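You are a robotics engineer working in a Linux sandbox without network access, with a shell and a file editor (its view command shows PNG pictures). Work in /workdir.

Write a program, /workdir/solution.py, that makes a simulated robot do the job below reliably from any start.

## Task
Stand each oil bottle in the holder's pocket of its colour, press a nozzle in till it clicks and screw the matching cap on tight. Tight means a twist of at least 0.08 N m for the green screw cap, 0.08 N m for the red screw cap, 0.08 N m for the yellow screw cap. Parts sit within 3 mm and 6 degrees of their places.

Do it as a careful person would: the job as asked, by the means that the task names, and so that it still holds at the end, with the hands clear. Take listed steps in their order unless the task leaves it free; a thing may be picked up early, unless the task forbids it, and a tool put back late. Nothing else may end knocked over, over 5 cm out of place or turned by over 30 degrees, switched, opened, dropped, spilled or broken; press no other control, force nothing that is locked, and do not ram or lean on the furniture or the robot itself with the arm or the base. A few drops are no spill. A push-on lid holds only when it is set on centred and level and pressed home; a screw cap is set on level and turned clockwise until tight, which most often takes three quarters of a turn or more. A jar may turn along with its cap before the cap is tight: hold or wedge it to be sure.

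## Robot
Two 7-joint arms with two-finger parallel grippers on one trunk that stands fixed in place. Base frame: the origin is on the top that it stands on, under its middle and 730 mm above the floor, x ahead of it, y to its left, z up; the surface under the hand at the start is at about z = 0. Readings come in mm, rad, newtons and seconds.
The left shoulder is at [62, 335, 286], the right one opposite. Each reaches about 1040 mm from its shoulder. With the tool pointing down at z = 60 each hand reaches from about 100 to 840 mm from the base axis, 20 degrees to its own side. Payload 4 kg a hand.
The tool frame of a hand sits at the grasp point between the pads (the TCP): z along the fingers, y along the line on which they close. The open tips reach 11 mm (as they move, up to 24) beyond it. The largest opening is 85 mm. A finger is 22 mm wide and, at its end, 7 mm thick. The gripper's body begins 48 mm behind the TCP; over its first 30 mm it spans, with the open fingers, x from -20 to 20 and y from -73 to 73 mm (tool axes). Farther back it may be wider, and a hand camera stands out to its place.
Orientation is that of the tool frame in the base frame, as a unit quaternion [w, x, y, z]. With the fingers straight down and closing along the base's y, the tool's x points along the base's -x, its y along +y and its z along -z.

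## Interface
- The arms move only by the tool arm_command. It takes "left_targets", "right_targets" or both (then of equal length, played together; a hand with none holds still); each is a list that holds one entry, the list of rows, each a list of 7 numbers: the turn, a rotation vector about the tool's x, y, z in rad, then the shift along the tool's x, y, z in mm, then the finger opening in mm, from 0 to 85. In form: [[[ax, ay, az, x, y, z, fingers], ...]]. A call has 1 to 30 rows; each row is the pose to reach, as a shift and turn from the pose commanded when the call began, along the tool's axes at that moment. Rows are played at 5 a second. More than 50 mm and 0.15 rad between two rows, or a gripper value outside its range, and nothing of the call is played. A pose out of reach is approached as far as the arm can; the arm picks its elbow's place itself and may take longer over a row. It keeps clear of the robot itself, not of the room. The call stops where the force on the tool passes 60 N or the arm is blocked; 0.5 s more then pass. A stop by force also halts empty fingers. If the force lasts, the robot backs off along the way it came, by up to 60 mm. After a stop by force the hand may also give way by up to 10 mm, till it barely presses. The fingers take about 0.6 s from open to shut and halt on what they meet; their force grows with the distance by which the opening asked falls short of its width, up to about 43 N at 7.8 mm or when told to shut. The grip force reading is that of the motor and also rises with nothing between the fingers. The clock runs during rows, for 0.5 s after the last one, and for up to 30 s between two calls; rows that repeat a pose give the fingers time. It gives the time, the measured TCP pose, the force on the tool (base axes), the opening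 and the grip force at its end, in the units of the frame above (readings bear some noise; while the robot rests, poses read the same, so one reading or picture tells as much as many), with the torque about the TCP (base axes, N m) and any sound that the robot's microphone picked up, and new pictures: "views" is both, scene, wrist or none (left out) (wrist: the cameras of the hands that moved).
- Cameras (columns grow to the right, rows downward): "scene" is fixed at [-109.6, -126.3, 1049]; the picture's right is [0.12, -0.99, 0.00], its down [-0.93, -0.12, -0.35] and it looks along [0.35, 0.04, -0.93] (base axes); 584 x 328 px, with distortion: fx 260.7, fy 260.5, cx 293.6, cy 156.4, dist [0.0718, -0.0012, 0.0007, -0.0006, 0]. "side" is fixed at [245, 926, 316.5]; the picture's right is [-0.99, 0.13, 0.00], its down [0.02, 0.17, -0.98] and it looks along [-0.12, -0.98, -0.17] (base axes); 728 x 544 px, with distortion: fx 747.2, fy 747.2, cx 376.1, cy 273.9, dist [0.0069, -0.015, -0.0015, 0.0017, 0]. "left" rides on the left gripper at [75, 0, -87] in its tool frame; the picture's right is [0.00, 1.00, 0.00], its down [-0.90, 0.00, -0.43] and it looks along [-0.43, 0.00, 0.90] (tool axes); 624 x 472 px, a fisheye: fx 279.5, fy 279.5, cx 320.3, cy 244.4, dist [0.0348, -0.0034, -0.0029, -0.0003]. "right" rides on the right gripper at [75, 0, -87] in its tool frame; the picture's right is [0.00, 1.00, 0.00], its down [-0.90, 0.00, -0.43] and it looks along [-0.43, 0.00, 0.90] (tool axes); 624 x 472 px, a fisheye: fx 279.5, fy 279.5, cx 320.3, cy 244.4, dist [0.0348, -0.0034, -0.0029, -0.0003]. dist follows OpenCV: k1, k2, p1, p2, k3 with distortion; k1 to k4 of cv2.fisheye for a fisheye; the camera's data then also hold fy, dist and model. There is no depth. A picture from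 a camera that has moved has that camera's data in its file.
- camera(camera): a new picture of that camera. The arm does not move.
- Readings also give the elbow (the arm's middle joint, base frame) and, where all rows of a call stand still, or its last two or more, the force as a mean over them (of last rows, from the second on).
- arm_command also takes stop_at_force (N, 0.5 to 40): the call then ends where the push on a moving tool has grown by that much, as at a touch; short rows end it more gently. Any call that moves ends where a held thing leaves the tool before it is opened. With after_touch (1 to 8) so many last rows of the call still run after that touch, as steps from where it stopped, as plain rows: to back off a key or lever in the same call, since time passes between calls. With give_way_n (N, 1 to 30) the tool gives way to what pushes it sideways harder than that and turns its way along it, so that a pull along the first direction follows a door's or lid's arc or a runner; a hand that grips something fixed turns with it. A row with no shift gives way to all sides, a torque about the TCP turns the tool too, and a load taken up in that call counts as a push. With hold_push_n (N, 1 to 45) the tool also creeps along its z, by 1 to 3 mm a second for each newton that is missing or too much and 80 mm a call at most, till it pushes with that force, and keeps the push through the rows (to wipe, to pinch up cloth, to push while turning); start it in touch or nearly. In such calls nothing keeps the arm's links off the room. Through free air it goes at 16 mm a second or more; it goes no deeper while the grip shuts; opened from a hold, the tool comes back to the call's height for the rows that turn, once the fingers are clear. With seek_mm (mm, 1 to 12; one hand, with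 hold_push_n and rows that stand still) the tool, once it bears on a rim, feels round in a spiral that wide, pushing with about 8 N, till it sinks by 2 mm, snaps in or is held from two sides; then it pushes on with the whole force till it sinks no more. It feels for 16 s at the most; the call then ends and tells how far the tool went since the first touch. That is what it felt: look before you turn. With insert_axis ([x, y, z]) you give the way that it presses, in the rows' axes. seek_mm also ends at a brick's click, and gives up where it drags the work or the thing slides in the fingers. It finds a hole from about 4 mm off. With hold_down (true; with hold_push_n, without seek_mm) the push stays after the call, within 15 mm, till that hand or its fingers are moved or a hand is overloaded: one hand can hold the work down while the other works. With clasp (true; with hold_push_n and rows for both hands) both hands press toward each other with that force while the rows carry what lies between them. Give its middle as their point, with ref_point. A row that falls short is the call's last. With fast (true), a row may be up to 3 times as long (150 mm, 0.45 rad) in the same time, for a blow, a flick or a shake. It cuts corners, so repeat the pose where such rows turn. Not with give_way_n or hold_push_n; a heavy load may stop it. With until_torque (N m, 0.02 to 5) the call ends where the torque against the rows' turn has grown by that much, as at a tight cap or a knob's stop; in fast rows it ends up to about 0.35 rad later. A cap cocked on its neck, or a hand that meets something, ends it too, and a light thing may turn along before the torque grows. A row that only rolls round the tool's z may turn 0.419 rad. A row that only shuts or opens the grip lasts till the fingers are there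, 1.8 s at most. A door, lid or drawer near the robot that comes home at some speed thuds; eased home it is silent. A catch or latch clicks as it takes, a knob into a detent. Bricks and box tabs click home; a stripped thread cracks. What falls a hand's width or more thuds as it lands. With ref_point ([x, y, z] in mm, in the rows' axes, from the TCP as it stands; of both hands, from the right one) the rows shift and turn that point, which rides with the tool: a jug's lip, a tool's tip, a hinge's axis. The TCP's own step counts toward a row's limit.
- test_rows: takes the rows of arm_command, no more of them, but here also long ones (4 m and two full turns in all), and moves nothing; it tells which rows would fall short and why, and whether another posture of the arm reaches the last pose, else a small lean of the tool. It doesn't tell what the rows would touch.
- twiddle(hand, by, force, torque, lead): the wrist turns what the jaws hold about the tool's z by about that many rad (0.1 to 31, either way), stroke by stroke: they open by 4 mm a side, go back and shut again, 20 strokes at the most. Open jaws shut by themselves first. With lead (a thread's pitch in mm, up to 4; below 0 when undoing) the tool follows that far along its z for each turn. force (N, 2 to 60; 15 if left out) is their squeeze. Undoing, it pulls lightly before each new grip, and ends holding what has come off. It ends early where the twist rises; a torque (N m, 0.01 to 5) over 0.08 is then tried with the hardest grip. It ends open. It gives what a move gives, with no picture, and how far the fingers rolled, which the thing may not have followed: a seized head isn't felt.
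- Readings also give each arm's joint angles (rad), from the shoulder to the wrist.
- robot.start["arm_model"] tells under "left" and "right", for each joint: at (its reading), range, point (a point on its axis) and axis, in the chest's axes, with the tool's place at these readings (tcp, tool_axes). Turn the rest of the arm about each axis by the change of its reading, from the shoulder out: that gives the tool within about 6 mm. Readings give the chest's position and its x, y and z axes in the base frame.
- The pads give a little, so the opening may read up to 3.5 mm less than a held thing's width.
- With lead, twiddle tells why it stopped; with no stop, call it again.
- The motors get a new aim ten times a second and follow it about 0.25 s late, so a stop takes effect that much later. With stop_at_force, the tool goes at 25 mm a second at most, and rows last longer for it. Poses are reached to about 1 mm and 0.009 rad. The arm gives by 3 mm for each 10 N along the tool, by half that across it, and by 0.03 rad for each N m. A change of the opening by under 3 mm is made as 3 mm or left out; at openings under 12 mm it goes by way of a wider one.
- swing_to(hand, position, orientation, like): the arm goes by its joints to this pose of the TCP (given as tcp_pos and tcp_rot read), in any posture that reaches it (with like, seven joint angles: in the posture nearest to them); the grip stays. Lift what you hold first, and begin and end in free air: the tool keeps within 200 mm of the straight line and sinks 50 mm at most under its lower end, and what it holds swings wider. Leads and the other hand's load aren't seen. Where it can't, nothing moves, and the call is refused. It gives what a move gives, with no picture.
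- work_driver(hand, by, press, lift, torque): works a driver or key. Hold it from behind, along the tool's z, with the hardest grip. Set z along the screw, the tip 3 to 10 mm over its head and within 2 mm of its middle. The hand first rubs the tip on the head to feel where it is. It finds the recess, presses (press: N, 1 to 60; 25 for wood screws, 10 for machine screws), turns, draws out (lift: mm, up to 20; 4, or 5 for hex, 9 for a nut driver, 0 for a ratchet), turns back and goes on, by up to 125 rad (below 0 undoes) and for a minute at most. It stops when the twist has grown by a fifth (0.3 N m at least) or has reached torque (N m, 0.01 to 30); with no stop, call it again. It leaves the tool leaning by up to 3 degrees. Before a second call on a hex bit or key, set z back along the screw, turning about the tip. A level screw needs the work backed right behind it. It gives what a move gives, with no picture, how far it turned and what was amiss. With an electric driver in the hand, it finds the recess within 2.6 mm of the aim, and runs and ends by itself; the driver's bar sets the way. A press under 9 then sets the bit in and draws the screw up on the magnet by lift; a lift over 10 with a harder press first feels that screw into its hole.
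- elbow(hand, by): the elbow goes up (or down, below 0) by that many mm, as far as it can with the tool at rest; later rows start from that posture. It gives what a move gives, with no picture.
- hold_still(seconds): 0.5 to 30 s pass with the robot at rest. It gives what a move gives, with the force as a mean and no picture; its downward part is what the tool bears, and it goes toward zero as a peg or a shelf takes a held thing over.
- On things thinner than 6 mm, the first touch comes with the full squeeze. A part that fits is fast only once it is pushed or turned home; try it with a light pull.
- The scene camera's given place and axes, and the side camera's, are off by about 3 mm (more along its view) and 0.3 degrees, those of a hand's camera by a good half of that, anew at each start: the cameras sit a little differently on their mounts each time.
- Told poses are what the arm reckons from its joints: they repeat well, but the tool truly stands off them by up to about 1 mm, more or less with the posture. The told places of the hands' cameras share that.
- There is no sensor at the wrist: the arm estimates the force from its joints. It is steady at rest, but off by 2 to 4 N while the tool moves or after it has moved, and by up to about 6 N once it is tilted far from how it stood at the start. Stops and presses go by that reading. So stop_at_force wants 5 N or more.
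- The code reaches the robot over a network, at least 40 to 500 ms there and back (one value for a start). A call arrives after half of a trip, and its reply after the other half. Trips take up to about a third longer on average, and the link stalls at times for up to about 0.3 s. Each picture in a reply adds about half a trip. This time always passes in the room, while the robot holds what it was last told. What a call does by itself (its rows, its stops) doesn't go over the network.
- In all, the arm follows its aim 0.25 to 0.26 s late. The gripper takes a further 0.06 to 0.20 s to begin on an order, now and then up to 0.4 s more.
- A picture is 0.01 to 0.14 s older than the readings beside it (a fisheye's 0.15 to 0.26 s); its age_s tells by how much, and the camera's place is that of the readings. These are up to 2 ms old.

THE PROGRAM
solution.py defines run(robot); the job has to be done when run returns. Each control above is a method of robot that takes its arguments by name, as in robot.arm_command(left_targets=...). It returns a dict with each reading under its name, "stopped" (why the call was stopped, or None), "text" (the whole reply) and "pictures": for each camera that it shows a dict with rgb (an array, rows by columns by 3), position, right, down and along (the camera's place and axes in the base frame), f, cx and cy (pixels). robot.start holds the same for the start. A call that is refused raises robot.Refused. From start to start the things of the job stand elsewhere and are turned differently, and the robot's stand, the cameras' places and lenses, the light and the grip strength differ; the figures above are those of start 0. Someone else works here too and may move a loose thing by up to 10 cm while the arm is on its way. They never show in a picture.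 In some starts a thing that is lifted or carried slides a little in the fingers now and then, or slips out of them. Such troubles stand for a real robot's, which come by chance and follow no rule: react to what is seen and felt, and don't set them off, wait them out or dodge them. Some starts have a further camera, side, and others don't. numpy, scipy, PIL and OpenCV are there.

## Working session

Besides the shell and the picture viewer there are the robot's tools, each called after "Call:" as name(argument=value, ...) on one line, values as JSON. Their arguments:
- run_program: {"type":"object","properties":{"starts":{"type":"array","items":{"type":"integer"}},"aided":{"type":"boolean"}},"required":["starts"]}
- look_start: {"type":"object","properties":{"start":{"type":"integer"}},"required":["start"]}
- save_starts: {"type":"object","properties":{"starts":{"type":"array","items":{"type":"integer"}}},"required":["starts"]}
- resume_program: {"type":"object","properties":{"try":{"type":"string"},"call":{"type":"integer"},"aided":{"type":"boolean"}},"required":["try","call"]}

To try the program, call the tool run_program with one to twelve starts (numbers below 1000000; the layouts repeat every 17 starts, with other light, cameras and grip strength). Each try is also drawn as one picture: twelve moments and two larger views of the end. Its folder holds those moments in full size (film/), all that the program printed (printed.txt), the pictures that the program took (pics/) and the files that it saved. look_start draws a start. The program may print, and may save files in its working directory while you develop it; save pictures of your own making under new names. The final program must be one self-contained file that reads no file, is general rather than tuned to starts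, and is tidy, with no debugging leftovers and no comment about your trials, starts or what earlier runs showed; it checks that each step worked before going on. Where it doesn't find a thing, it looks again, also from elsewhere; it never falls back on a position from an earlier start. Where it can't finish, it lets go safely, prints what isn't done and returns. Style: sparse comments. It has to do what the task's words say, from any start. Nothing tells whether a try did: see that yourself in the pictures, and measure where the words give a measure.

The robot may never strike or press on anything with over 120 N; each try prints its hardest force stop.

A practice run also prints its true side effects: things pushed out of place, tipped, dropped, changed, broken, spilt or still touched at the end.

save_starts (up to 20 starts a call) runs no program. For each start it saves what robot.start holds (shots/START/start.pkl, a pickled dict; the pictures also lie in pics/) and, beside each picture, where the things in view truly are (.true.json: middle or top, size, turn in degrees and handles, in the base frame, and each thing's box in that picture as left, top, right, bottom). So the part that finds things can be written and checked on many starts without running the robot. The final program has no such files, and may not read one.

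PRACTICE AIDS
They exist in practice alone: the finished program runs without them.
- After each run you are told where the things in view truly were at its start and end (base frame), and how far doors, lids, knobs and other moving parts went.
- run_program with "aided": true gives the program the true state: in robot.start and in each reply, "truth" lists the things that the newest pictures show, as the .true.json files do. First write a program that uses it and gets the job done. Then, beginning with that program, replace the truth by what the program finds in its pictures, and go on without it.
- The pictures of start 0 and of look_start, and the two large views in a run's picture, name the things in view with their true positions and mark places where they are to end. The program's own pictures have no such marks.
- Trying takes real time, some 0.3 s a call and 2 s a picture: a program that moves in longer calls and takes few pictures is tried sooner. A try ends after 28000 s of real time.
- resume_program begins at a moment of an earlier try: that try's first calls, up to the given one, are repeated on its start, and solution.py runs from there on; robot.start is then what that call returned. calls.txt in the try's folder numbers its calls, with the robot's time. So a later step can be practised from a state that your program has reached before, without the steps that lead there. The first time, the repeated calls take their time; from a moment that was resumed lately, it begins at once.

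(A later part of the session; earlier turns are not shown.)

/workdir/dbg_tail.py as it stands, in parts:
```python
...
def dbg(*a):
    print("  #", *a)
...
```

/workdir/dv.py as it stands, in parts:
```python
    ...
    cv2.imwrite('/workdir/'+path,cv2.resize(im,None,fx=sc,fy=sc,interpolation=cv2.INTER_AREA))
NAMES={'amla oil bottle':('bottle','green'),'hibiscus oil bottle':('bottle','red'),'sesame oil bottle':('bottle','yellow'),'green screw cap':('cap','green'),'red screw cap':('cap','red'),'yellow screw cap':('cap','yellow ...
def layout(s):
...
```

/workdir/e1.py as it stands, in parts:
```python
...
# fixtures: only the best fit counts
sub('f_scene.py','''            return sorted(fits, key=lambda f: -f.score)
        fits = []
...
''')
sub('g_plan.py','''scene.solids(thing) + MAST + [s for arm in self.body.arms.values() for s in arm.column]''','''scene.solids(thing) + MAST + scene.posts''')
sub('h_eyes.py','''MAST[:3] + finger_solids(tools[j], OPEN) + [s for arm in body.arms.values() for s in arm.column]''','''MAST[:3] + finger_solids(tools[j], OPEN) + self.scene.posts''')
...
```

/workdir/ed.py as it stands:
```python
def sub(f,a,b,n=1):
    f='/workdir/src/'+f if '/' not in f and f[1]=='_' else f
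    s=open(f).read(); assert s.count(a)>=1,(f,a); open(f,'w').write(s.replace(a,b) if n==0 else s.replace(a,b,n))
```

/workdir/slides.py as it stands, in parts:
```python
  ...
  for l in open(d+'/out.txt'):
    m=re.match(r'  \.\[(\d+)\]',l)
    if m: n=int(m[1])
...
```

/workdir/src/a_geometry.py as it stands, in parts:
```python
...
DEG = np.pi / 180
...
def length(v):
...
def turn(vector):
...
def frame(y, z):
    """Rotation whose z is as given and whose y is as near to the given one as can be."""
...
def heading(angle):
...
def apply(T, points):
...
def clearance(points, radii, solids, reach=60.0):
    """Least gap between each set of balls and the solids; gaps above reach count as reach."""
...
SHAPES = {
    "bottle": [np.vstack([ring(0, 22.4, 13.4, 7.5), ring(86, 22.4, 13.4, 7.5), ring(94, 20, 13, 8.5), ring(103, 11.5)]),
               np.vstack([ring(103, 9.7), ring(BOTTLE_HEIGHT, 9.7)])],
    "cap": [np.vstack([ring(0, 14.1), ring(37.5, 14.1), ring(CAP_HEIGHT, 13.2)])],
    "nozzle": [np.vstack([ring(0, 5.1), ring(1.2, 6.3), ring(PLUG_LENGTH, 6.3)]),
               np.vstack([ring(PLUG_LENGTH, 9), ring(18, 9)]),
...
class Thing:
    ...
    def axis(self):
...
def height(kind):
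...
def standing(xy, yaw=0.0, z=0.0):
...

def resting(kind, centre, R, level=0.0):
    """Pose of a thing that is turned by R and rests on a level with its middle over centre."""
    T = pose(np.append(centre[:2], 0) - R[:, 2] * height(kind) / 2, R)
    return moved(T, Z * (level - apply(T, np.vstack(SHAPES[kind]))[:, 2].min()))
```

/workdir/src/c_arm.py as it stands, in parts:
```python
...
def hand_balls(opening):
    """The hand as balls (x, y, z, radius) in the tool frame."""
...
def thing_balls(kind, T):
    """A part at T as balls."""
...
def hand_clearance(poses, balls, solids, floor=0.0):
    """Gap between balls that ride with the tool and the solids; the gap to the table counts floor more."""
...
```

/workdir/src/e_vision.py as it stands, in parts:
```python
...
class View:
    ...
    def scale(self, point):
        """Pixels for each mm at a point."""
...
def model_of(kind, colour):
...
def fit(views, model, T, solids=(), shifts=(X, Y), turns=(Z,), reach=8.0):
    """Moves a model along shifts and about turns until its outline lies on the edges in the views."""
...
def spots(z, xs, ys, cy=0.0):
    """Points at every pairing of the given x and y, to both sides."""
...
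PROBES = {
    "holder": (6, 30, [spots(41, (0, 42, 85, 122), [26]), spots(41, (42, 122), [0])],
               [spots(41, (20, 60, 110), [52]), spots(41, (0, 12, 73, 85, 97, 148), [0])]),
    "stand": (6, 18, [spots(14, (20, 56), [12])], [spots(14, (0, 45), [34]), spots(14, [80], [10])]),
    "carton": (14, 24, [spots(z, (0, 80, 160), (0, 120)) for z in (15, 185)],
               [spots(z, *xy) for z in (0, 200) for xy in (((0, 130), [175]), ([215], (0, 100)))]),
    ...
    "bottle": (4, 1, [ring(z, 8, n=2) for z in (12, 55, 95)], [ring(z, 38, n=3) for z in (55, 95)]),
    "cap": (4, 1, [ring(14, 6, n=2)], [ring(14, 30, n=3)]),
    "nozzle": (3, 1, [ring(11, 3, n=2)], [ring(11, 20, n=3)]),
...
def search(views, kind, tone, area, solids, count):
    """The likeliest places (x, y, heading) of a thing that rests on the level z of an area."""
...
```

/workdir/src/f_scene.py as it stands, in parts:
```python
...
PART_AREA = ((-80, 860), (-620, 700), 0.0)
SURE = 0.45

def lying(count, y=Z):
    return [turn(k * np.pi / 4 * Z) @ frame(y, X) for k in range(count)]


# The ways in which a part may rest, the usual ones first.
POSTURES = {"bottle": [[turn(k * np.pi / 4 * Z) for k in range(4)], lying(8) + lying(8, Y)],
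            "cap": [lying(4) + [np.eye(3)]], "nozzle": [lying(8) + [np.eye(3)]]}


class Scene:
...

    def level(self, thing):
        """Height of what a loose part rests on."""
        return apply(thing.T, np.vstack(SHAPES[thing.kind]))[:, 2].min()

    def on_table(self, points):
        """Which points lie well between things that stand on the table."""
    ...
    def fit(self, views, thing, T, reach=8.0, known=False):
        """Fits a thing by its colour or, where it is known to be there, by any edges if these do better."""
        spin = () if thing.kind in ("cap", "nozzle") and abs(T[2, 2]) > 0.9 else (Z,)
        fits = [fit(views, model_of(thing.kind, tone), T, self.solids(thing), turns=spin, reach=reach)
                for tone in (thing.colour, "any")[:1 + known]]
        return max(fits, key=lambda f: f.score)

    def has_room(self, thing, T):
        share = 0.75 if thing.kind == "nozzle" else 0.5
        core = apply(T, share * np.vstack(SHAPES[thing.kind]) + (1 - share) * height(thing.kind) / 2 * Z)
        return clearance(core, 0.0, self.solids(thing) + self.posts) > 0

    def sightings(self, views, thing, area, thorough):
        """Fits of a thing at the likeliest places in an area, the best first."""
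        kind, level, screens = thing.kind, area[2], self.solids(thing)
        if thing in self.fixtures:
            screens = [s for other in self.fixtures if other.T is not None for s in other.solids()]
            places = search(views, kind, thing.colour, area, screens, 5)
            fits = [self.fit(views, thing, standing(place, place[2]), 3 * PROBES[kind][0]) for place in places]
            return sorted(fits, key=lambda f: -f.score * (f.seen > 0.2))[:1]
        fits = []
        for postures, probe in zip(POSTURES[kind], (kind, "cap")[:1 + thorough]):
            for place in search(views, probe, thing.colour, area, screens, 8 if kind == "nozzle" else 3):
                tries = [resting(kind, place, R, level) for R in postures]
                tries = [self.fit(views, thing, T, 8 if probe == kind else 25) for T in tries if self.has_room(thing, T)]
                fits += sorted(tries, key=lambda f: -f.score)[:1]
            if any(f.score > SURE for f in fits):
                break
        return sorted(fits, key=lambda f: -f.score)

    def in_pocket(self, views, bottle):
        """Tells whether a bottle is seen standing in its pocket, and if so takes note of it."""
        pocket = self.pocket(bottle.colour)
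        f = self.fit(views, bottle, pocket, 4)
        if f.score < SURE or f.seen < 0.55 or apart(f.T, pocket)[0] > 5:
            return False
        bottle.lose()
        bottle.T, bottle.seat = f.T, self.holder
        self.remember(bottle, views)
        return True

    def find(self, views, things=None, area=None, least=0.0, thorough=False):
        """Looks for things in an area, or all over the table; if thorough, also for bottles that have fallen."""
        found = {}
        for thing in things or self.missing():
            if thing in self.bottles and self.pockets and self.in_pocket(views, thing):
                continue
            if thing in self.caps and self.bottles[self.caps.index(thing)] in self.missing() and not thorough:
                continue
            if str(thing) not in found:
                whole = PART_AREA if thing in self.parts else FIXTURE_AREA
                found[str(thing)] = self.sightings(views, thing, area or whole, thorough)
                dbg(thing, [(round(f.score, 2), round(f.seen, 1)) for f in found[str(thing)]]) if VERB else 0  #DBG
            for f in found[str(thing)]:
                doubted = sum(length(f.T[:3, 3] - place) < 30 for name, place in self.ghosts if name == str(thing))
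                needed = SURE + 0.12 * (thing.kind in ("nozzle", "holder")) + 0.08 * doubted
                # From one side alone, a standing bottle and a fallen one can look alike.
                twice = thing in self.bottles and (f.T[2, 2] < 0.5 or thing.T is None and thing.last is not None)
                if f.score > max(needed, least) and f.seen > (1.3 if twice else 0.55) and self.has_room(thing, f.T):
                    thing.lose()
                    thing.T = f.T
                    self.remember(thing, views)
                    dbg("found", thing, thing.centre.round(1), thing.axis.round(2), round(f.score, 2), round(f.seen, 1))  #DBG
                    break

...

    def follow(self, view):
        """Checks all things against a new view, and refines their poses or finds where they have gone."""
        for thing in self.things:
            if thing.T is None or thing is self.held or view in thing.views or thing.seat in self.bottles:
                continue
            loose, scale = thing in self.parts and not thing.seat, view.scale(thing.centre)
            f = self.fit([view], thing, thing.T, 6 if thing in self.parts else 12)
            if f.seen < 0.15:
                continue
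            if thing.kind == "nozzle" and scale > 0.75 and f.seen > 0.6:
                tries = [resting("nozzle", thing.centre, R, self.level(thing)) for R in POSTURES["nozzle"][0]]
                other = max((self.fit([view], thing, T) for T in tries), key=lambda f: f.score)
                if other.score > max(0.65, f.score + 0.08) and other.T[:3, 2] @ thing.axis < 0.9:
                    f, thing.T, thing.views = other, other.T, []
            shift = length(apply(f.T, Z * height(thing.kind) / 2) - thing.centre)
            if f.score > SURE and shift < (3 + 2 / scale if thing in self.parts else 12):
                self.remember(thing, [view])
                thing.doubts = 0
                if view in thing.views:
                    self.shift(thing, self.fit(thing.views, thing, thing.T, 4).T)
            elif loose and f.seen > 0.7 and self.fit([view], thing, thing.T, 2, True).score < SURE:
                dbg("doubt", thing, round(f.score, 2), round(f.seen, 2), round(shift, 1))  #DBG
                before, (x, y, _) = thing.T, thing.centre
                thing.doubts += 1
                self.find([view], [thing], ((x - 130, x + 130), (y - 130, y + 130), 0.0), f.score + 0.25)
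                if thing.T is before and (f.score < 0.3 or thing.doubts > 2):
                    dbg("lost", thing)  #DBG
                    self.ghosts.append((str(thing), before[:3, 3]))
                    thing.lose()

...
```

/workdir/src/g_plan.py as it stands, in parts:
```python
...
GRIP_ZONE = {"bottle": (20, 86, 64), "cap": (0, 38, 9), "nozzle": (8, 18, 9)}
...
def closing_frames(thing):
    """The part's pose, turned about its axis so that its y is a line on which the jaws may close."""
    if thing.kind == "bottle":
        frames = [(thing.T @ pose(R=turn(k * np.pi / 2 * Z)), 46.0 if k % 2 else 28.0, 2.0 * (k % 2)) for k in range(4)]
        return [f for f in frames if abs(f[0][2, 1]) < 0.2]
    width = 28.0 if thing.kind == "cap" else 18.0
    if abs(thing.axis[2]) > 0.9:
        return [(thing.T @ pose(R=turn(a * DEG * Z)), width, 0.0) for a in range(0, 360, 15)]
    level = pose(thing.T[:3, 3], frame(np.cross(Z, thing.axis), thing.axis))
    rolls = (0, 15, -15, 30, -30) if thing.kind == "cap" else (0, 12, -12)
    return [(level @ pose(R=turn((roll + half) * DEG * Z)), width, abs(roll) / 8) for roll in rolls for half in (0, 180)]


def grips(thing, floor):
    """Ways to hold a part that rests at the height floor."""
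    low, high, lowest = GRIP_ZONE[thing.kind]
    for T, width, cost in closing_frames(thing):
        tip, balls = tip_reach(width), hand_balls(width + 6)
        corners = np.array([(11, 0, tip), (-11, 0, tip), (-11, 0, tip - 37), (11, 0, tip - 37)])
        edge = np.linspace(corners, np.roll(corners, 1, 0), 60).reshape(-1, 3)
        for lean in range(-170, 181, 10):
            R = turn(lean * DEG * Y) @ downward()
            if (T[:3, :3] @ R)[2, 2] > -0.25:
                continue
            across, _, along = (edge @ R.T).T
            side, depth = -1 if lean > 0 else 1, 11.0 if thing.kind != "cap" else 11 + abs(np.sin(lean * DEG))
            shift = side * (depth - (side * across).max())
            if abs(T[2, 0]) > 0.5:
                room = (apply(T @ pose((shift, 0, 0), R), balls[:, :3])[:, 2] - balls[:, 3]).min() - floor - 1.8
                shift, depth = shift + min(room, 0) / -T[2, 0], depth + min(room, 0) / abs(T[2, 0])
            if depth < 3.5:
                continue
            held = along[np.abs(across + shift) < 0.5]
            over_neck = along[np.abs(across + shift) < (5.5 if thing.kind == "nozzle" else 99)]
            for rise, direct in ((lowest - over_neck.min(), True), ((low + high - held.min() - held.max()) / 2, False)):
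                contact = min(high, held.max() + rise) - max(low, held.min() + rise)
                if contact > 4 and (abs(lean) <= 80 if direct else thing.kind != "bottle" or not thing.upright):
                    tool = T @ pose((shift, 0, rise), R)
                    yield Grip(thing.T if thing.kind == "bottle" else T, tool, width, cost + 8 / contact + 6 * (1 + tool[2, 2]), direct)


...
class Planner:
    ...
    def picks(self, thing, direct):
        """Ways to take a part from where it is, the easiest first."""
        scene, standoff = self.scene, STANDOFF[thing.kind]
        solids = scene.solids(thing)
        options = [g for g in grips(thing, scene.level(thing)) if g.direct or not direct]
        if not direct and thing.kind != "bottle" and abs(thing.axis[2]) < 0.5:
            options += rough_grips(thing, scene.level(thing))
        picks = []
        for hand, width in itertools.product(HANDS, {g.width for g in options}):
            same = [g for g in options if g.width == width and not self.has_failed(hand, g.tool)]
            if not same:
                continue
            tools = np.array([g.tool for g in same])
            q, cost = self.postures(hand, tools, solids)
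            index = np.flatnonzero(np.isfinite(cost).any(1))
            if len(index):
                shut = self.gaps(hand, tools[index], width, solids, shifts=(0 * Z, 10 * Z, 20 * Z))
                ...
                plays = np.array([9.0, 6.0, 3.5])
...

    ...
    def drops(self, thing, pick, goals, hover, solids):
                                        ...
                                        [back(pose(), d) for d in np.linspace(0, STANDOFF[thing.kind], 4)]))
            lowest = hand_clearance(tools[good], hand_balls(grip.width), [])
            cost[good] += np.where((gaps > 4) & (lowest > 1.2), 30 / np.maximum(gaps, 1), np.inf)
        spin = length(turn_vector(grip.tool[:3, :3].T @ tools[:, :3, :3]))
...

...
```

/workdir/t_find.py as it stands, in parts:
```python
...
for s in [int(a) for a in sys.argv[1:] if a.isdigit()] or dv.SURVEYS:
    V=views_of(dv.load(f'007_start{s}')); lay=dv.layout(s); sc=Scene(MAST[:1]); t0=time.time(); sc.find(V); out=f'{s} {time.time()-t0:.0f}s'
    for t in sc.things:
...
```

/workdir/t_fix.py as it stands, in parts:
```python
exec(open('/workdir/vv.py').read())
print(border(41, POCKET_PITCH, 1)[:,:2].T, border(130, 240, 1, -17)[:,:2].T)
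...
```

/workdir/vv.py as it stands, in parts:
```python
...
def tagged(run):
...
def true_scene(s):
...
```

```bash
cd /workdir && python3 - <<'E'
from ed import sub
sub('e_vision.py','''    "cap": (4, 1,''','''    "fallen": (4, 12, [spots(20, (32, 50), [0]), spots(20, (10, 32), [16])], [spots(20, (0, 35), [40]), spots(20, [82], [8])]),
    "cap": (4, 1,''')
sub('f_scene.py','''def lying(count, y=Z):
    return [turn(k * np.pi / 4 * Z) @ frame(y, X) for k in range(count)]


# The ways in which a part may rest, the usual ones first.
POSTURES = {"bottle": [[turn(k * np.pi / 4 * Z) for k in range(4)], lying(8) + lying(8, Y)],
            "cap": [lying(4) + [np.eye(3)]], "nozzle": [lying(8) + [np.eye(3)]]}
''','''def lying(angles, y=Z, pitch=0):
    return [turn(a * DEG * Z) @ turn(-pitch * DEG * Y) @ frame(y, X) for a in angles]


# The ways in which a part may rest; those of a fallen bottle are relative to its heading.
POSTURES = {"bottle": [turn(a * DEG * Z) for a in range(0, 180, 45)], "fallen": lying((0, 180)) + lying((0, 180), Y),
            "cap": lying(range(0, 180, 45)) + [np.eye(3)], "nozzle": lying(range(0, 360, 45)) + [np.eye(3)]}
''')
sub('f_scene.py','''        for postures, probe in zip(POSTURES[kind], (kind, "cap")[:1 + thorough]):
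            for place in search(views, probe, thing.colour, area, screens, 8 if kind == "nozzle" else 3):
                tries = [resting(kind, place, R, level) for R in postures]
                tries = [self.fit(views, thing, T, 8 if probe == kind else 25) for T in tries if self.has_room(thing, T)]
                fits += sorted(tries, key=lambda f: -f.score)[:1]
            if any(f.score > SURE for f in fits):
                break
''','''        for probe in [kind] + ["fallen"] * (kind == "bottle" and (thorough or thing.last is not None)):
            for place in search(views, probe, thing.colour, area, screens, 8 if kind == "nozzle" else 3):
                tries = [resting(kind, place, turn(place[2] * Z) @ R, level) for R in POSTURES[probe]]
                tries = [self.fit(views, thing, T, 8 if probe == kind else 18) for T in tries if self.has_room(thing, T)]
                fits += sorted(tries, key=lambda f: -f.score)[:1]
''')
sub('f_scene.py','''POSTURES["nozzle"][0]]''','''POSTURES["nozzle"]]''')
E
cat > t_fall.py <<'E'
exec(open('/workdir/vv.py').read())
import re
N={'green':'amla','red':'hibiscus','yellow':'sesame'}
for run in sys.argv[1:]:
    L,vs=tagged(run); s=int(run.split('start')[1]); n=0
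    for l in open(f'runs/{run}/out.txt'):
        m=re.match(r'  \.\[(\d+)\]',l)
        if m: n=int(m[1])
        m=re.match(r'(?:DROP|the) (\w+) bottle (at|slipped)',l)
        if not m or (m[2]=='slipped' and run.startswith('019')): continue
        after=[v for v in vs if v.k>n][:6]; sc=true_scene(s); t=next(b for b in sc.bottles if b.colour==m[1]); t.last=np.eye(4)
        tr=[(v.k,x) for v in after for x in v.truth or [] if N[m[1]] in x['name']]
        if not tr: continue
        print(run,n,m[1],'truth',tr[0][1]['centre'],tr[0][1]['tilt'],tr[0][1]['yaw'])
        after=[v for v in after if all(length(np.subtract(x['centre'],tr[0][1]['centre']))<3 for k,x in tr if k<=v.k)]
        for k in range(1,min(len(after),5)+1):
            t0=time.time(); fs=sc.sightings(after[:k],t,PART_AREA,False)[:2]
            print('   ',k,[(apply(f.T,59*Z).round().tolist(),f.T[:3,2].round(1).tolist(),round(abs(f.T[2,1])),round(f.score,2),round(f.seen,1)) for f in fs],f'{time.time()-t0:.0f}s')
E
python3 t_fall.py 019_start63 019_start71 019_start72 019_start75 019_start76 019_start79 018_start41 018_start59 2>&1 | sed 's/np.float64//g' | cut -c1-170
```

```text
019_start63 78 red truth [335.0, 138.0, 14.0] 90 20.0
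    1 [([337.0, 137.0, 13.0], [0.4, -0.9, 0.0], 1, (0.72), (1.0)), ([298.0, 153.0, 22.0], [0.7, 0.8, 0.0], 0, (0.46), (1.0))] 1s
    2 [([337.0, 137.0, 13.0], [0.4, -0.9, 0.0], 1, (0.72), (1.1)), ([342.0, 150.0, 59.0], [0.0, 0.0, 1.0], 0, (0.26), (1.1))] 1s
    3 [([337.0, 137.0, 13.0], [0.3, -0.9, 0.0], 1, (0.75), (1.6)), ([342.0, 150.0, 59.0], [0.0, 0.0, 1.0], 0, (0.26), (1.1))] 2s
    4 [([337.0, 137.0, 13.0], [0.4, -0.9, 0.0], 1, (0.76), (2.6)), ([348.0, 199.0, 22.0], [-0.7, -0.7, 0.0], 0, (0.21), (3.1))] 2s
    5 [([338.0, 137.0, 13.0], [0.4, -0.9, 0.0], 1, (0.77), (2.8)), ([296.0, 154.0, 22.0], [0.7, 0.7, 0.0], 0, (0.25), (3.4))] 3s
019_start63 187 red truth [86.0, 98.0, 14.0] 90 -175.0
    1 [([87.0, 98.0, 13.0], [0.1, -1.0, 0.0], 1, (0.82), (1.0)), ([291.0, 9.0, 59.0], [0.0, 0.0, 1.0], 0, (0.29), (0.6))] 1s
    2 [([87.0, 98.0, 13.0], [0.1, -1.0, 0.0], 1, (0.81), (1.1)), ([84.0, 133.0, 13.0], [0.1, -1.0, 0.0], 1, (0.28), (1.1))] 1s
    3 [([87.0, 98.0, 13.0], [0.1, -1.0, 0.0], 1, (0.78), (2.1)), ([86.0, 102.0, 13.0], [-0.1, 1.0, 0.0], 1, (0.64), (2.1))] 2s
    4 [([87.0, 98.0, 13.0], [0.1, -1.0, 0.0], 1, (0.74), (3.1)), ([83.0, 137.0, 13.0], [-0.1, 1.0, 0.0], 1, (0.23), (3.0))] 2s
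    5 [([87.0, 98.0, 13.0], [0.1, -1.0, 0.0], 1, (0.68), (3.6)), ([83.0, 137.0, 13.0], [-0.1, 1.0, 0.0], 1, (0.22), (3.3))] 3s
019_start71 93 yellow truth [164.0, 88.0, 59.0] 0 -21.0
    1 [([164.0, 88.0, 59.0], [0.0, 0.0, 1.0], 0, (0.84), (1.0)), ([181.0, 83.0, 22.0], [-0.9, 0.4, 0.0], 0, (0.4), (1.0))] 1s
    2 [([164.0, 88.0, 59.0], [0.0, 0.0, 1.0], 0, (0.79), (2.0)), ([176.0, 76.0, 22.0], [-0.8, 0.6, 0.0], 0, (0.27), (2.0))] 1s
    3 [([163.0, 88.0, 59.0], [0.0, 0.0, 1.0], 0, (0.77), (3.0)), ([79.0, -74.0, 22.0], [0.1, -1.0, 0.0], 0, (0.34), (2.9))] 2s
019_start72 91 red truth [280.0, 97.0, 101.0] 0 -90.0
    1 [([477.0, 68.0, 59.0], [0.0, 0.0, 1.0], 0, (0.34), (1.0))] 0s
    2 [([123.0, -258.0, 59.0], [0.0, 0.0, 1.0], 0, (0.73), (0.1)), ([126.0, -247.0, 22.0], [0.2, -1.0, 0.0], 0, (0.52), (0.1))] 0s
    3 [([102.0, -256.0, 13.0], [1.0, -0.1, 0.0], 1, (0.43), (0.6)), ([120.0, -259.0, 59.0], [0.0, 0.0, 1.0], 0, (0.43), (0.1))] 1s
    4 [([111.0, -279.0, 22.0], [0.9, 0.5, 0.0], 0, (0.47), (1.0)), ([101.0, -280.0, 59.0], [0.0, 0.0, 1.0], 0, (0.35), (0.7))] 1s
    5 [([111.0, -279.0, 22.0], [0.9, 0.5, 0.0], 0, (0.47), (1.0)), ([101.0, -280.0, 59.0], [0.0, 0.0, 1.0], 0, (0.35), (0.7))] 1s
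019_start75 35 green truth [401.0, 375.0, 14.0] 90 129.0
    1 [([402.0, 375.0, 13.0], [0.8, 0.6, 0.0], 1, (0.76), (1.0)), ([363.0, 353.0, 59.0], [0.0, 0.0, 1.0], 0, (0.37), (0.8))] 1s
    2 [([402.0, 375.0, 13.0], [0.8, 0.6, 0.0], 1, (0.76), (1.2)), ([363.0, 367.0, 22.0], [0.4, -0.9, 0.0], 0, (0.38), (0.9))] 1s
    3 [([402.0, 375.0, 13.0], [0.8, 0.6, 0.0], 1, (0.78), (2.2)), ([347.0, 380.0, 22.0], [0.5, -0.9, 0.0], 0, (0.23), (2.1))] 2s
    4 [([402.0, 375.0, 13.0], [0.8, 0.6, 0.0], 1, (0.76), (3.2)), ([345.0, 374.0, 22.0], [0.6, -0.8, 0.0], 0, (0.26), (3.0))] 2s
    5 [([402.0, 375.0, 13.0], [0.8, 0.6, 0.0], 1, (0.75), (3.4)), ([345.0, 374.0, 22.0], [0.6, -0.8, 0.0], 0, (0.25), (3.0))] 2s
019_start76 92 yellow truth [99.0, 32.0, 14.0] 90 -115.0
    1 [([99.0, 32.0, 13.0], [0.9, -0.4, 0.0], 1, (0.81), (0.9)), ([78.0, 59.0, 59.0], [0.0, 0.0, 1.0], 0, (0.22), (1.0))] 0s
    2 [([99.0, 32.0, 13.0], [0.9, -0.4, 0.0], 1, (0.79), (1.1)), ([134.0, 29.0, 59.0], [0.0, 0.0, 1.0], 0, (0.44), (0.6))] 1s
    3 [([99.0, 32.0, 13.0], [0.9, -0.4, 0.0], 1, (0.75), (2.1)), ([135.0, 26.0, 59.0], [0.0, 0.0, 1.0], 0, (0.27), (1.6))] 1s
    4 [([99.0, 32.0, 13.0], [0.9, -0.4, 0.0], 1, (0.78), (3.1)), ([60.0, 78.0, 22.0], [0.0, -1.0, 0.0], 0, (0.18), (3.0))] 2s
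    5 [([99.0, 32.0, 13.0], [0.9, -0.4, 0.0], 1, (0.75), (3.9)), ([126.0, 26.0, 59.0], [0.0, 0.0, 1.0], 0, (0.2), (3.5))] 2s
019_start79 98 red truth [175.0, 164.0, 59.0] 0 -89.0
    1 [([174.0, 165.0, 59.0], [0.0, 0.0, 1.0], 0, (0.77), (1.0)), ([174.0, 124.0, 22.0], [0.0, 1.0, 0.0], 0, (0.48), (1.0))] 1s
    2 [([174.0, 165.0, 59.0], [0.0, 0.0, 1.0], 0, (0.74), (1.2)), ([175.0, 181.0, 22.0], [0.0, -1.0, 0.0], 0, (0.38), (1.2))] 1s
    3 [([174.0, 165.0, 59.0], [0.0, 0.0, 1.0], 0, (0.59), (2.2)), ([411.0, -18.0, 13.0], [0.7, 0.7, 0.0], 1, (0.22), (0.9))] 1s
    4 [([174.0, 165.0, 59.0], [0.0, 0.0, 1.0], 0, (0.65), (2.5)), ([411.0, -18.0, 13.0], [0.7, 0.7, 0.0], 1, (0.22), (0.9))] 1s
    5 [([174.0, 165.0, 59.0], [0.0, 0.0, 1.0], 0, (0.62), (3.2)), ([144.0, 136.0, 22.0], [0.6, 0.8, 0.0], 0, (0.34), (4.0))] 2s
018_start41 68 red truth [337.0, 113.0, 14.0] 90 -167.0
    1 [([341.0, 140.0, 22.0], [0.2, -1.0, 0.0], 0, (0.86), (0.6)), ([336.0, 111.0, 13.0], [0.2, -1.0, 0.0], 1, (0.67), (0.6))] 0s
    2 [([336.0, 111.0, 13.0], [0.2, -1.0, 0.0], 1, (0.68), (0.7)), ([271.0, 40.0, 59.0], [0.0, 0.0, 1.0], 0, (0.64), (0.2))] 1s
    3 [([338.0, 111.0, 13.0], [0.2, -1.0, 0.0], 1, (0.64), (1.7)), ([320.0, 58.0, 22.0], [-0.6, -0.8, 0.0], 0, (0.26), (1.1))] 1s
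    4 [([337.0, 110.0, 13.0], [0.2, -1.0, 0.0], 1, (0.64), (2.7)), ([320.0, 57.0, 22.0], [0.8, 0.5, 0.0], 0, (0.23), (2.3))] 2s
    5 [([337.0, 110.0, 13.0], [0.2, -1.0, 0.0], 1, (0.64), (2.7)), ([324.0, 151.0, 59.0], [0.0, 0.0, 1.0], 0, (0.21), (2.3))] 2s
018_start41 122 yellow truth [185.0, 293.0, 59.0] 0 136.0
    1 [([184.0, 293.0, 59.0], [0.0, 0.0, 1.0], 0, (0.87), (1.0)), ([155.0, 310.0, 22.0], [-0.8, 0.6, 0.0], 0, (0.6), (0.6))] 0s
    2 [([184.0, 293.0, 59.0], [0.0, 0.0, 1.0], 0, (0.85), (1.2)), ([160.0, 316.0, 22.0], [-0.9, 0.4, 0.0], 0, (0.66), (0.8))] 1s
    3 [([184.0, 293.0, 59.0], [0.0, 0.0, 1.0], 0, (0.68), (2.2)), ([445.0, 86.0, 13.0], [-0.4, 0.9, 0.0], 1, (0.51), (0.7))] 1s
    4 [([184.0, 293.0, 59.0], [0.0, 0.0, 1.0], 0, (0.71), (3.2)), ([444.0, 84.0, 13.0], [-0.3, 0.9, 0.0], 1, (0.37), (1.5))] 2s
    5 [([184.0, 293.0, 59.0], [0.0, 0.0, 1.0], 0, (0.65), (4.0)), ([446.0, 85.0, 13.0], [-0.4, 0.9, 0.0], 1, (0.38), (1.4))] 2s
018_start59 81 red truth [333.0, 413.0, 23.0] 90 -60.0
    1 [([199.0, -62.0, 22.0], [0.4, 0.9, 0.0], 0, (0.95), (0.2)), ([216.0, -16.0, 22.0], [-0.3, -1.0, 0.0], 0, (0.65), (0.7))] 0s
    2 [([331.0, 406.0, 22.0], [0.9, 0.5, 0.0], 0, (0.77), (0.2)), ([342.0, 400.0, 59.0], [0.0, 0.0, 1.0], 0, (0.53), (0.2))] 1s
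    3 [([331.0, 413.0, 22.0], [0.9, 0.5, 0.0], 0, (0.89), (1.2)), ([184.0, -95.0, 13.0], [0.3, 0.9, 0.0], 1, (0.33), (0.7))] 1s
    4 [([331.0, 413.0, 22.0], [0.9, 0.5, 0.0], 0, (0.77), (2.2)), ([290.0, 386.0, 22.0], [0.8, 0.6, 0.0], 0, (0.39), (2.2))] 2s
    5 [([332.0, 413.0, 22.0], [0.9, 0.5, 0.0], 0, (0.74), (3.1)), ([206.0, -3.0, 13.0], [0.2, 1.0, 0.0], 1, (0.39), (0.3))] 2s
```

```bash
cd /workdir && cat > t_tilt.py <<'E'
exec(open('/workdir/vv.py').read())
for run in sys.argv[1:]:
    L,vs=tagged(run); s=int(run.split('start')[1]); sc=true_scene(s); t=sc.nozzles[0]; out=[]
    for v in vs:
        for x in v.truth or []:
            c=np.array(x['centre'],float)
            if x['name']=='white nozzle' and c[2]<16 and v.scale(c)>0.75:
                fl=max((sc.fit([v],t,resting('nozzle',c,R)) for R in lying(range(0,360,45))),key=lambda f:f.score)
                if fl.seen<0.6: continue
                ti=max((sc.fit([v],t,resting('nozzle',c,R)) for R in lying(range(0,360,45),pitch=22)),key=lambda f:f.score)
                out.append((x['tilt'],round(v.scale(c),1),round(fl.score,2),round(ti.score,2)))
    d=np.array([b-a for t_,_,a,b in out if abs(t_-90)<5])
    print(run,len(d),'flat: tilted-flat pct',np.percentile(d,(50,90,100)).round(2),'wrong',[o for o in out if abs(o[0]-90)<5 and o[3]>o[2]+.04 and o[3]>.6],'tilted',[o for o in out if abs(o[0]-90)>=5],flush=True)
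E
(python3 t_tilt.py 019_start63 019_start71 019_start75 > o1.txt 2>&1 &  python3 t_tilt.py 018_start41 016_start41 019_start72 > o2.txt 2>&1; wait); cat o1.txt o2.txt | sed 's/np.float64//g' | cut -c1-900
```

```text
019_start63 60 flat: tilted-flat pct [-0.09 -0.02  0.05] wrong [(90, (0.8), (0.62), (0.67))] tilted []
019_start71 26 flat: tilted-flat pct [-0.09 -0.04  0.11] wrong [(90, (0.8), (0.61), (0.72)), (90, (1.5), (0.68), (0.73))] tilted [(68, (1.0), (0.82), (0.94)), (68, (1.5), (0.8), (0.96))]
019_start75 63 flat: tilted-flat pct [-0.08 -0.    0.12] wrong [(90, (0.8), (0.72), (0.84))] tilted []
018_start41 62 flat: tilted-flat pct [-0.09  0.01  0.09] wrong [(90, (1.1), (0.61), (0.66)), (90, (1.2), (0.71), (0.8))] tilted []
016_start41 49 flat: tilted-flat pct [-0.07  0.    0.13] wrong [] tilted []
019_start72 39 flat: tilted-flat pct [-0.04 -0.01  0.05] wrong [(90, (0.8), (0.77), (0.82)), (90, (0.8), (0.58), (0.63))] tilted []
```

```bash
cd /workdir && python3 - <<'E'
from ed import sub
import re
# ---- scene
sub('f_scene.py','''# The ways in which a part may rest; those of a fallen bottle are relative to its heading.
POSTURES = {"bottle": [turn(a * DEG * Z) for a in range(0, 180, 45)], "fallen": lying((0, 180)) + lying((0, 180), Y),
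            "cap": lying(range(0, 180, 45)) + [np.eye(3)], "nozzle": lying(range(0, 360, 45)) + [np.eye(3)]}
''','''def leaning(kind, T):
    return kind == "bottle" and 0.12 < abs(T[2, 2]) < 0.96


def lowest(kind, T):
    return apply(T, np.vstack(SHAPES[kind]))[:, 2].min()


# The ways in which a part may rest; those of a fallen bottle are relative to its heading.
POSTURES = {"bottle": [turn(a * DEG * Z) for a in range(0, 180, 45)],
            "fallen": [R for pitch in (0, 22, -22, 48) for y in (Z, Y) for R in lying((0, 180), y, pitch)],
            "cap": lying(range(0, 180, 45)) + [np.eye(3)], "nozzle": lying(range(0, 360, 45)) + [np.eye(3)]}
''')
sub('f_scene.py','''    def level(self, thing):
        """Height of what a loose part rests on."""
        return apply(thing.T, np.vstack(SHAPES[thing.kind]))[:, 2].min()

''','')
sub('f_scene.py','''        spin = () if thing.kind in ("cap", "nozzle") and abs(T[2, 2]) > 0.9 else (Z,)
        fits = [fit(views, model_of(thing.kind, tone), T, self.solids(thing), turns=spin, reach=reach)
                for tone in (thing.colour, "any")[:1 + known]]
''','''        shifts, turns = (X, Y), () if thing.kind in ("cap", "nozzle") and abs(T[2, 2]) > 0.96 else (Z,)
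        if leaning(thing.kind, T) and len(views) > 1:
            shifts = turns = (X, Y, Z)
        fits = [fit(views, model_of(thing.kind, tone), T, self.solids(thing), shifts, turns, reach)
                for tone in (thing.colour, "any")[:1 + known]]
''')
s=open('src/f_scene.py').read()
a=s.index('    def has_room('); b=s.index('    def in_pocket(')
s=s[:a]+'''    def may_rest(self, thing, T, slack=3.0):
        """Whether there is room for a thing at a pose, and something to bear it."""
        kind, solids = thing.kind, self.solids(thing) + self.posts
        share, middle, low = 0.75 if kind == "nozzle" else 0.5, Z * height(kind) / 2, lowest(kind, T)
        if low < -5 or clearance(apply(T, share * np.vstack(SHAPES[kind]) + (1 - share) * middle), 0.0, solids) <= 0:
            return False
        if leaning(kind, T):
            balls = thing_balls(kind, T)
            return clearance(balls[:, :3], balls[:, 3], solids) < 3 * slack
        return low < 5 or clearance(np.append(apply(T, middle)[:2], low)[None], 0.0, solids) < slack

    def tops(self, part):
        """Areas above the table on which a part that has fallen may have landed."""
        for fixture in self.fixtures[2:]:
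            if part.last is not None and fixture.T is not None and fixture.colour != part.colour:
                corners = apply(fixture.T, SHAPES[fixture.kind][0])
                (x0, y0, _), (x1, y1, top) = corners.min(0), corners.max(0)
                yield (x0, x1), (y0, y1), top

    def sightings(self, views, thing, area, thorough):
        """Fits of a thing at the likeliest places in an area, the best first."""
        kind, screens = thing.kind, self.solids(thing)
        if thing in self.fixtures:
            screens = [s for other in self.fixtures if other.T is not None for s in other.solids()]
            places = search(views, kind, thing.colour, area, screens, 5)
            fits = [self.fit(views, thing, standing(place, place[2]), 3 * PROBES[kind][0]) for place in places]
            return sorted(fits, key=lambda f: -f.score * (f.seen > 0.2))[:1]
        fits, probes = [], [kind] + ["fallen"] * (kind == "bottle" and (thorough or thing.last is not None))
        for probe, area in itertools.product(probes, [area, *self.tops(thing)]):
            for place in search(views, probe, thing.colour, area, screens, 8 if kind == "nozzle" else 3):
                tries = [resting(kind, place, turn(place[2] * Z) @ R, area[2]) for R in POSTURES[probe]]
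                tries = [(T, self.fit(views, thing, T, 8 if probe == kind else 18))
                         for T in tries if self.may_rest(thing, T, 8)]
                good = [f for T, f in tries if self.may_rest(thing, f.T) and leaning(kind, T) == leaning(kind, f.T)]
                fits += sorted(good, key=self.merit(thing))[:1]
        return sorted(fits, key=self.merit(thing))

'''+s[b:]
s=s.replace('''sorted(good, key=self.merit(thing))[:1]
        return sorted(fits, key=self.merit(thing))''','''sorted(good, key=rank)[:1]
        return sorted(fits, key=rank)''').replace('''        fits, probes = [], [kind]''','''
        def rank(f):
            return 0.08 * leaning(kind, f.T) - f.score

        fits, probes = [], [kind]''')
open('src/f_scene.py','w').write(s)
sub('f_scene.py','''and self.has_room(thing, f.T):''','''and self.may_rest(thing, f.T):''')
sub('f_scene.py','''            if thing.kind == "nozzle" and scale > 0.75 and f.seen > 0.6:
                tries = [resting("nozzle", thing.centre, R, self.level(thing)) for R in POSTURES["nozzle"]]
                other = max((self.fit([view], thing, T) for T in tries), key=lambda f: f.score)
                if other.score > max(0.65, f.score + 0.08) and other.T[:3, 2] @ thing.axis < 0.9:
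                    f, thing.T, thing.views = other, other.T, []
''','''            if loose and scale > 0.75 and f.seen > 0.6:
                other = max((self.fit([view], thing, T) for T in self.lookalikes(thing)), key=lambda f: f.score, default=f)
                if other.score > max(0.65, f.score + 0.08) and other.T[:3, 2] @ thing.axis < 0.95:
                    dbg("turned", thing, other.T[:3, 2], round(f.score, 2), round(other.score, 2))  #DBG
                    f, thing.T, thing.views = other, other.T, []
''')
sub('f_scene.py','''    def follow(self, view):''','''    def lookalikes(self, part):
        """Other poses at the same place that look much the same from afar."""
        turns = []
        if part.kind == "nozzle":
            turns = POSTURES["nozzle"] + lying(range(0, 360, 45), pitch=22) * (part.last is not None)
        elif part.kind == "bottle" and not part.upright:
            turns = [part.T[:3, :3] @ turn(np.pi * Y)]
        return [resting(part.kind, part.centre, R, lowest(part.kind, part.T)) for R in turns]

    def follow(self, view):''')
sub('g_plan.py','scene.level(thing)','lowest(thing.kind, thing.T)',0)
sub('g_plan.py','''46.0 if k % 2 else 28.0, 2.0 * (k % 2)) for k in range(4)]
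        return [f for f in frames if abs(f[0][2, 1]) < 0.2]''','''46.0 if k % 2 else 28.0, 2.0 * (k % 2)) for k in range(4)]
        return [(T, width, cost + 5 * abs(T[2, 1])) for T, width, cost in frames if abs(T[2, 1]) < 0.72]''')
sub('g_plan.py','''    low, high, lowest = GRIP_ZONE''','''    low, high, limit = GRIP_ZONE''')
sub('g_plan.py','''((lowest - over_neck.min(), True)''','''((limit - over_neck.min(), True)''')
sub('g_plan.py','''            lowest = hand_clearance(tools[good], hand_balls(grip.width), [])
            cost[good] += np.where((gaps > 4) & (lowest > 1.2)''','''            table = hand_clearance(tools[good], hand_balls(grip.width), [])
            cost[good] += np.where((gaps > 4) & (table > 1.2)''')
sub('g_plan.py','''    if abs(thing.axis[2]) > 0.9:''','''    if abs(thing.axis[2]) > 0.96:''')
# move lowest() to geometry and use it in resting
sub('f_scene.py','''def lowest(kind, T):
    return apply(T, np.vstack(SHAPES[kind]))[:, 2].min()


''','')
sub('a_geometry.py','''def resting(kind''','''def lowest(kind, T):
    return apply(T, np.vstack(SHAPES[kind]))[:, 2].min()


def resting(kind''')
sub('a_geometry.py','''(level - apply(T, np.vstack(SHAPES[kind]))[:, 2].min())''','''(level - lowest(kind, T))''')
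E
grep -n "lowest\|has_room\|\.level(" src/*.py t_*.py | cut -c1-140; python3 t_fall.py 019_start63 019_start72 018_start41 2>&1 | sed 's/np.float64//g' | grep -v "^    [35]" | cut -c1-170
```

```text
src/a_geometry.py:216:def lowest(kind, T):
src/a_geometry.py:223:    return moved(T, Z * (level - lowest(kind, T)))
src/f_scene.py:74:        share, middle, low = 0.75 if kind == "nozzle" else 0.5, Z * height(kind) / 2, lowest(kind, T)
src/f_scene.py:165:        return [resting(part.kind, part.centre, R, lowest(part.kind, part.T)) for R in turns]
src/g_plan.py:126:        options = [g for g in grips(thing, lowest(thing.kind, thing.T)) if g.direct or not direct]
src/g_plan.py:128:            options += rough_grips(thing, lowest(thing.kind, thing.T))
t_any.py:17:                if g.seen>0.7 and sc.has_room(b,T): S['moved known'].append(g.score)
t_noz.py:26:        false=[(apply(f.T,13*Z).round().tolist(),round(f.score,2),round(f.seen,1)) for f in fs if f.score>0.52 and f.seen>0.55 a
019_start63 78 red truth [335.0, 138.0, 14.0] 90 20.0
    1 [([337.0, 137.0, 13.0], [0.4, -0.9, 0.0], 1, (0.72), (1.0)), ([298.0, 153.0, 22.0], [0.7, 0.8, 0.0], 0, (0.46), (1.0))] 1s
    2 [([337.0, 137.0, 13.0], [0.4, -0.9, 0.0], 1, (0.72), (1.1)), ([227.0, 10.0, 63.0], [0.7, -0.7, 0.0], 0, (0.46), (0.1))] 3s
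    4 [([337.0, 137.0, 13.0], [0.4, -0.9, 0.0], 1, (0.76), (2.6)), ([348.0, 199.0, 22.0], [-0.7, -0.7, 0.0], 0, (0.21), (3.1))] 5s
019_start63 187 red truth [86.0, 98.0, 14.0] 90 -175.0
    1 [([87.0, 98.0, 13.0], [0.1, -1.0, 0.0], 1, (0.82), (1.0)), ([169.0, 128.0, 73.0], [-0.9, 0.0, -0.4], 0, (0.58), (1.0))] 2s
    2 [([87.0, 98.0, 13.0], [0.1, -1.0, 0.0], 1, (0.81), (1.1)), ([181.0, 139.0, 63.0], [-1.0, -0.1, 0.0], 0, (0.28), (1.1))] 4s
    4 [([87.0, 98.0, 13.0], [0.1, -1.0, 0.0], 1, (0.74), (3.1)), ([83.0, 137.0, 13.0], [-0.1, 1.0, 0.0], 1, (0.23), (3.0))] 6s
019_start72 91 red truth [280.0, 97.0, 101.0] 0 -90.0
    1 [([279.0, 97.0, 100.0], [0.0, 0.0, 1.0], 0, (0.77), (1.0)), ([279.0, 95.0, 100.0], [0.0, 0.0, 1.0], 0, (0.59), (1.0))] 1s
    2 [([279.0, 97.0, 100.0], [0.0, 0.0, 1.0], 0, (0.77), (1.1)), ([123.0, -258.0, 59.0], [0.0, 0.0, 1.0], 0, (0.73), (0.1))] 3s
    4 [([279.0, 97.0, 100.0], [0.0, 0.0, 1.0], 0, (0.72), (3.1)), ([111.0, -279.0, 22.0], [0.9, 0.5, 0.0], 0, (0.47), (1.0))] 5s
018_start41 68 red truth [337.0, 113.0, 14.0] 90 -167.0
    1 [([341.0, 140.0, 22.0], [0.2, -1.0, 0.0], 0, (0.86), (0.6)), ([336.0, 111.0, 13.0], [0.2, -1.0, 0.0], 1, (0.67), (0.6))] 2s
    2 [([336.0, 111.0, 13.0], [0.2, -1.0, 0.0], 1, (0.68), (0.7)), ([291.0, -10.0, 44.0], [-0.1, 0.9, -0.3], 0, (0.65), (0.2))] 4s
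    4 [([337.0, 110.0, 13.0], [0.2, -1.0, 0.0], 1, (0.64), (2.7)), ([317.0, 56.0, 25.0], [0.8, 0.5, -0.3], 0, (0.32), (2.4))] 8s
018_start41 122 yellow truth [185.0, 293.0, 59.0] 0 136.0
    1 [([184.0, 293.0, 59.0], [0.0, 0.0, 1.0], 0, (0.87), (1.0)), ([155.0, 310.0, 22.0], [-0.8, 0.6, 0.0], 0, (0.6), (0.6))] 1s
    2 [([184.0, 293.0, 59.0], [0.0, 0.0, 1.0], 0, (0.85), (1.2)), ([160.0, 316.0, 22.0], [-0.9, 0.4, 0.0], 0, (0.66), (0.8))] 2s
    4 [([184.0, 293.0, 59.0], [0.0, 0.0, 1.0], 0, (0.71), (3.2)), ([199.0, 279.0, 71.0], [-0.7, 0.6, 0.5], 0, (0.43), (3.2))] 4s
```

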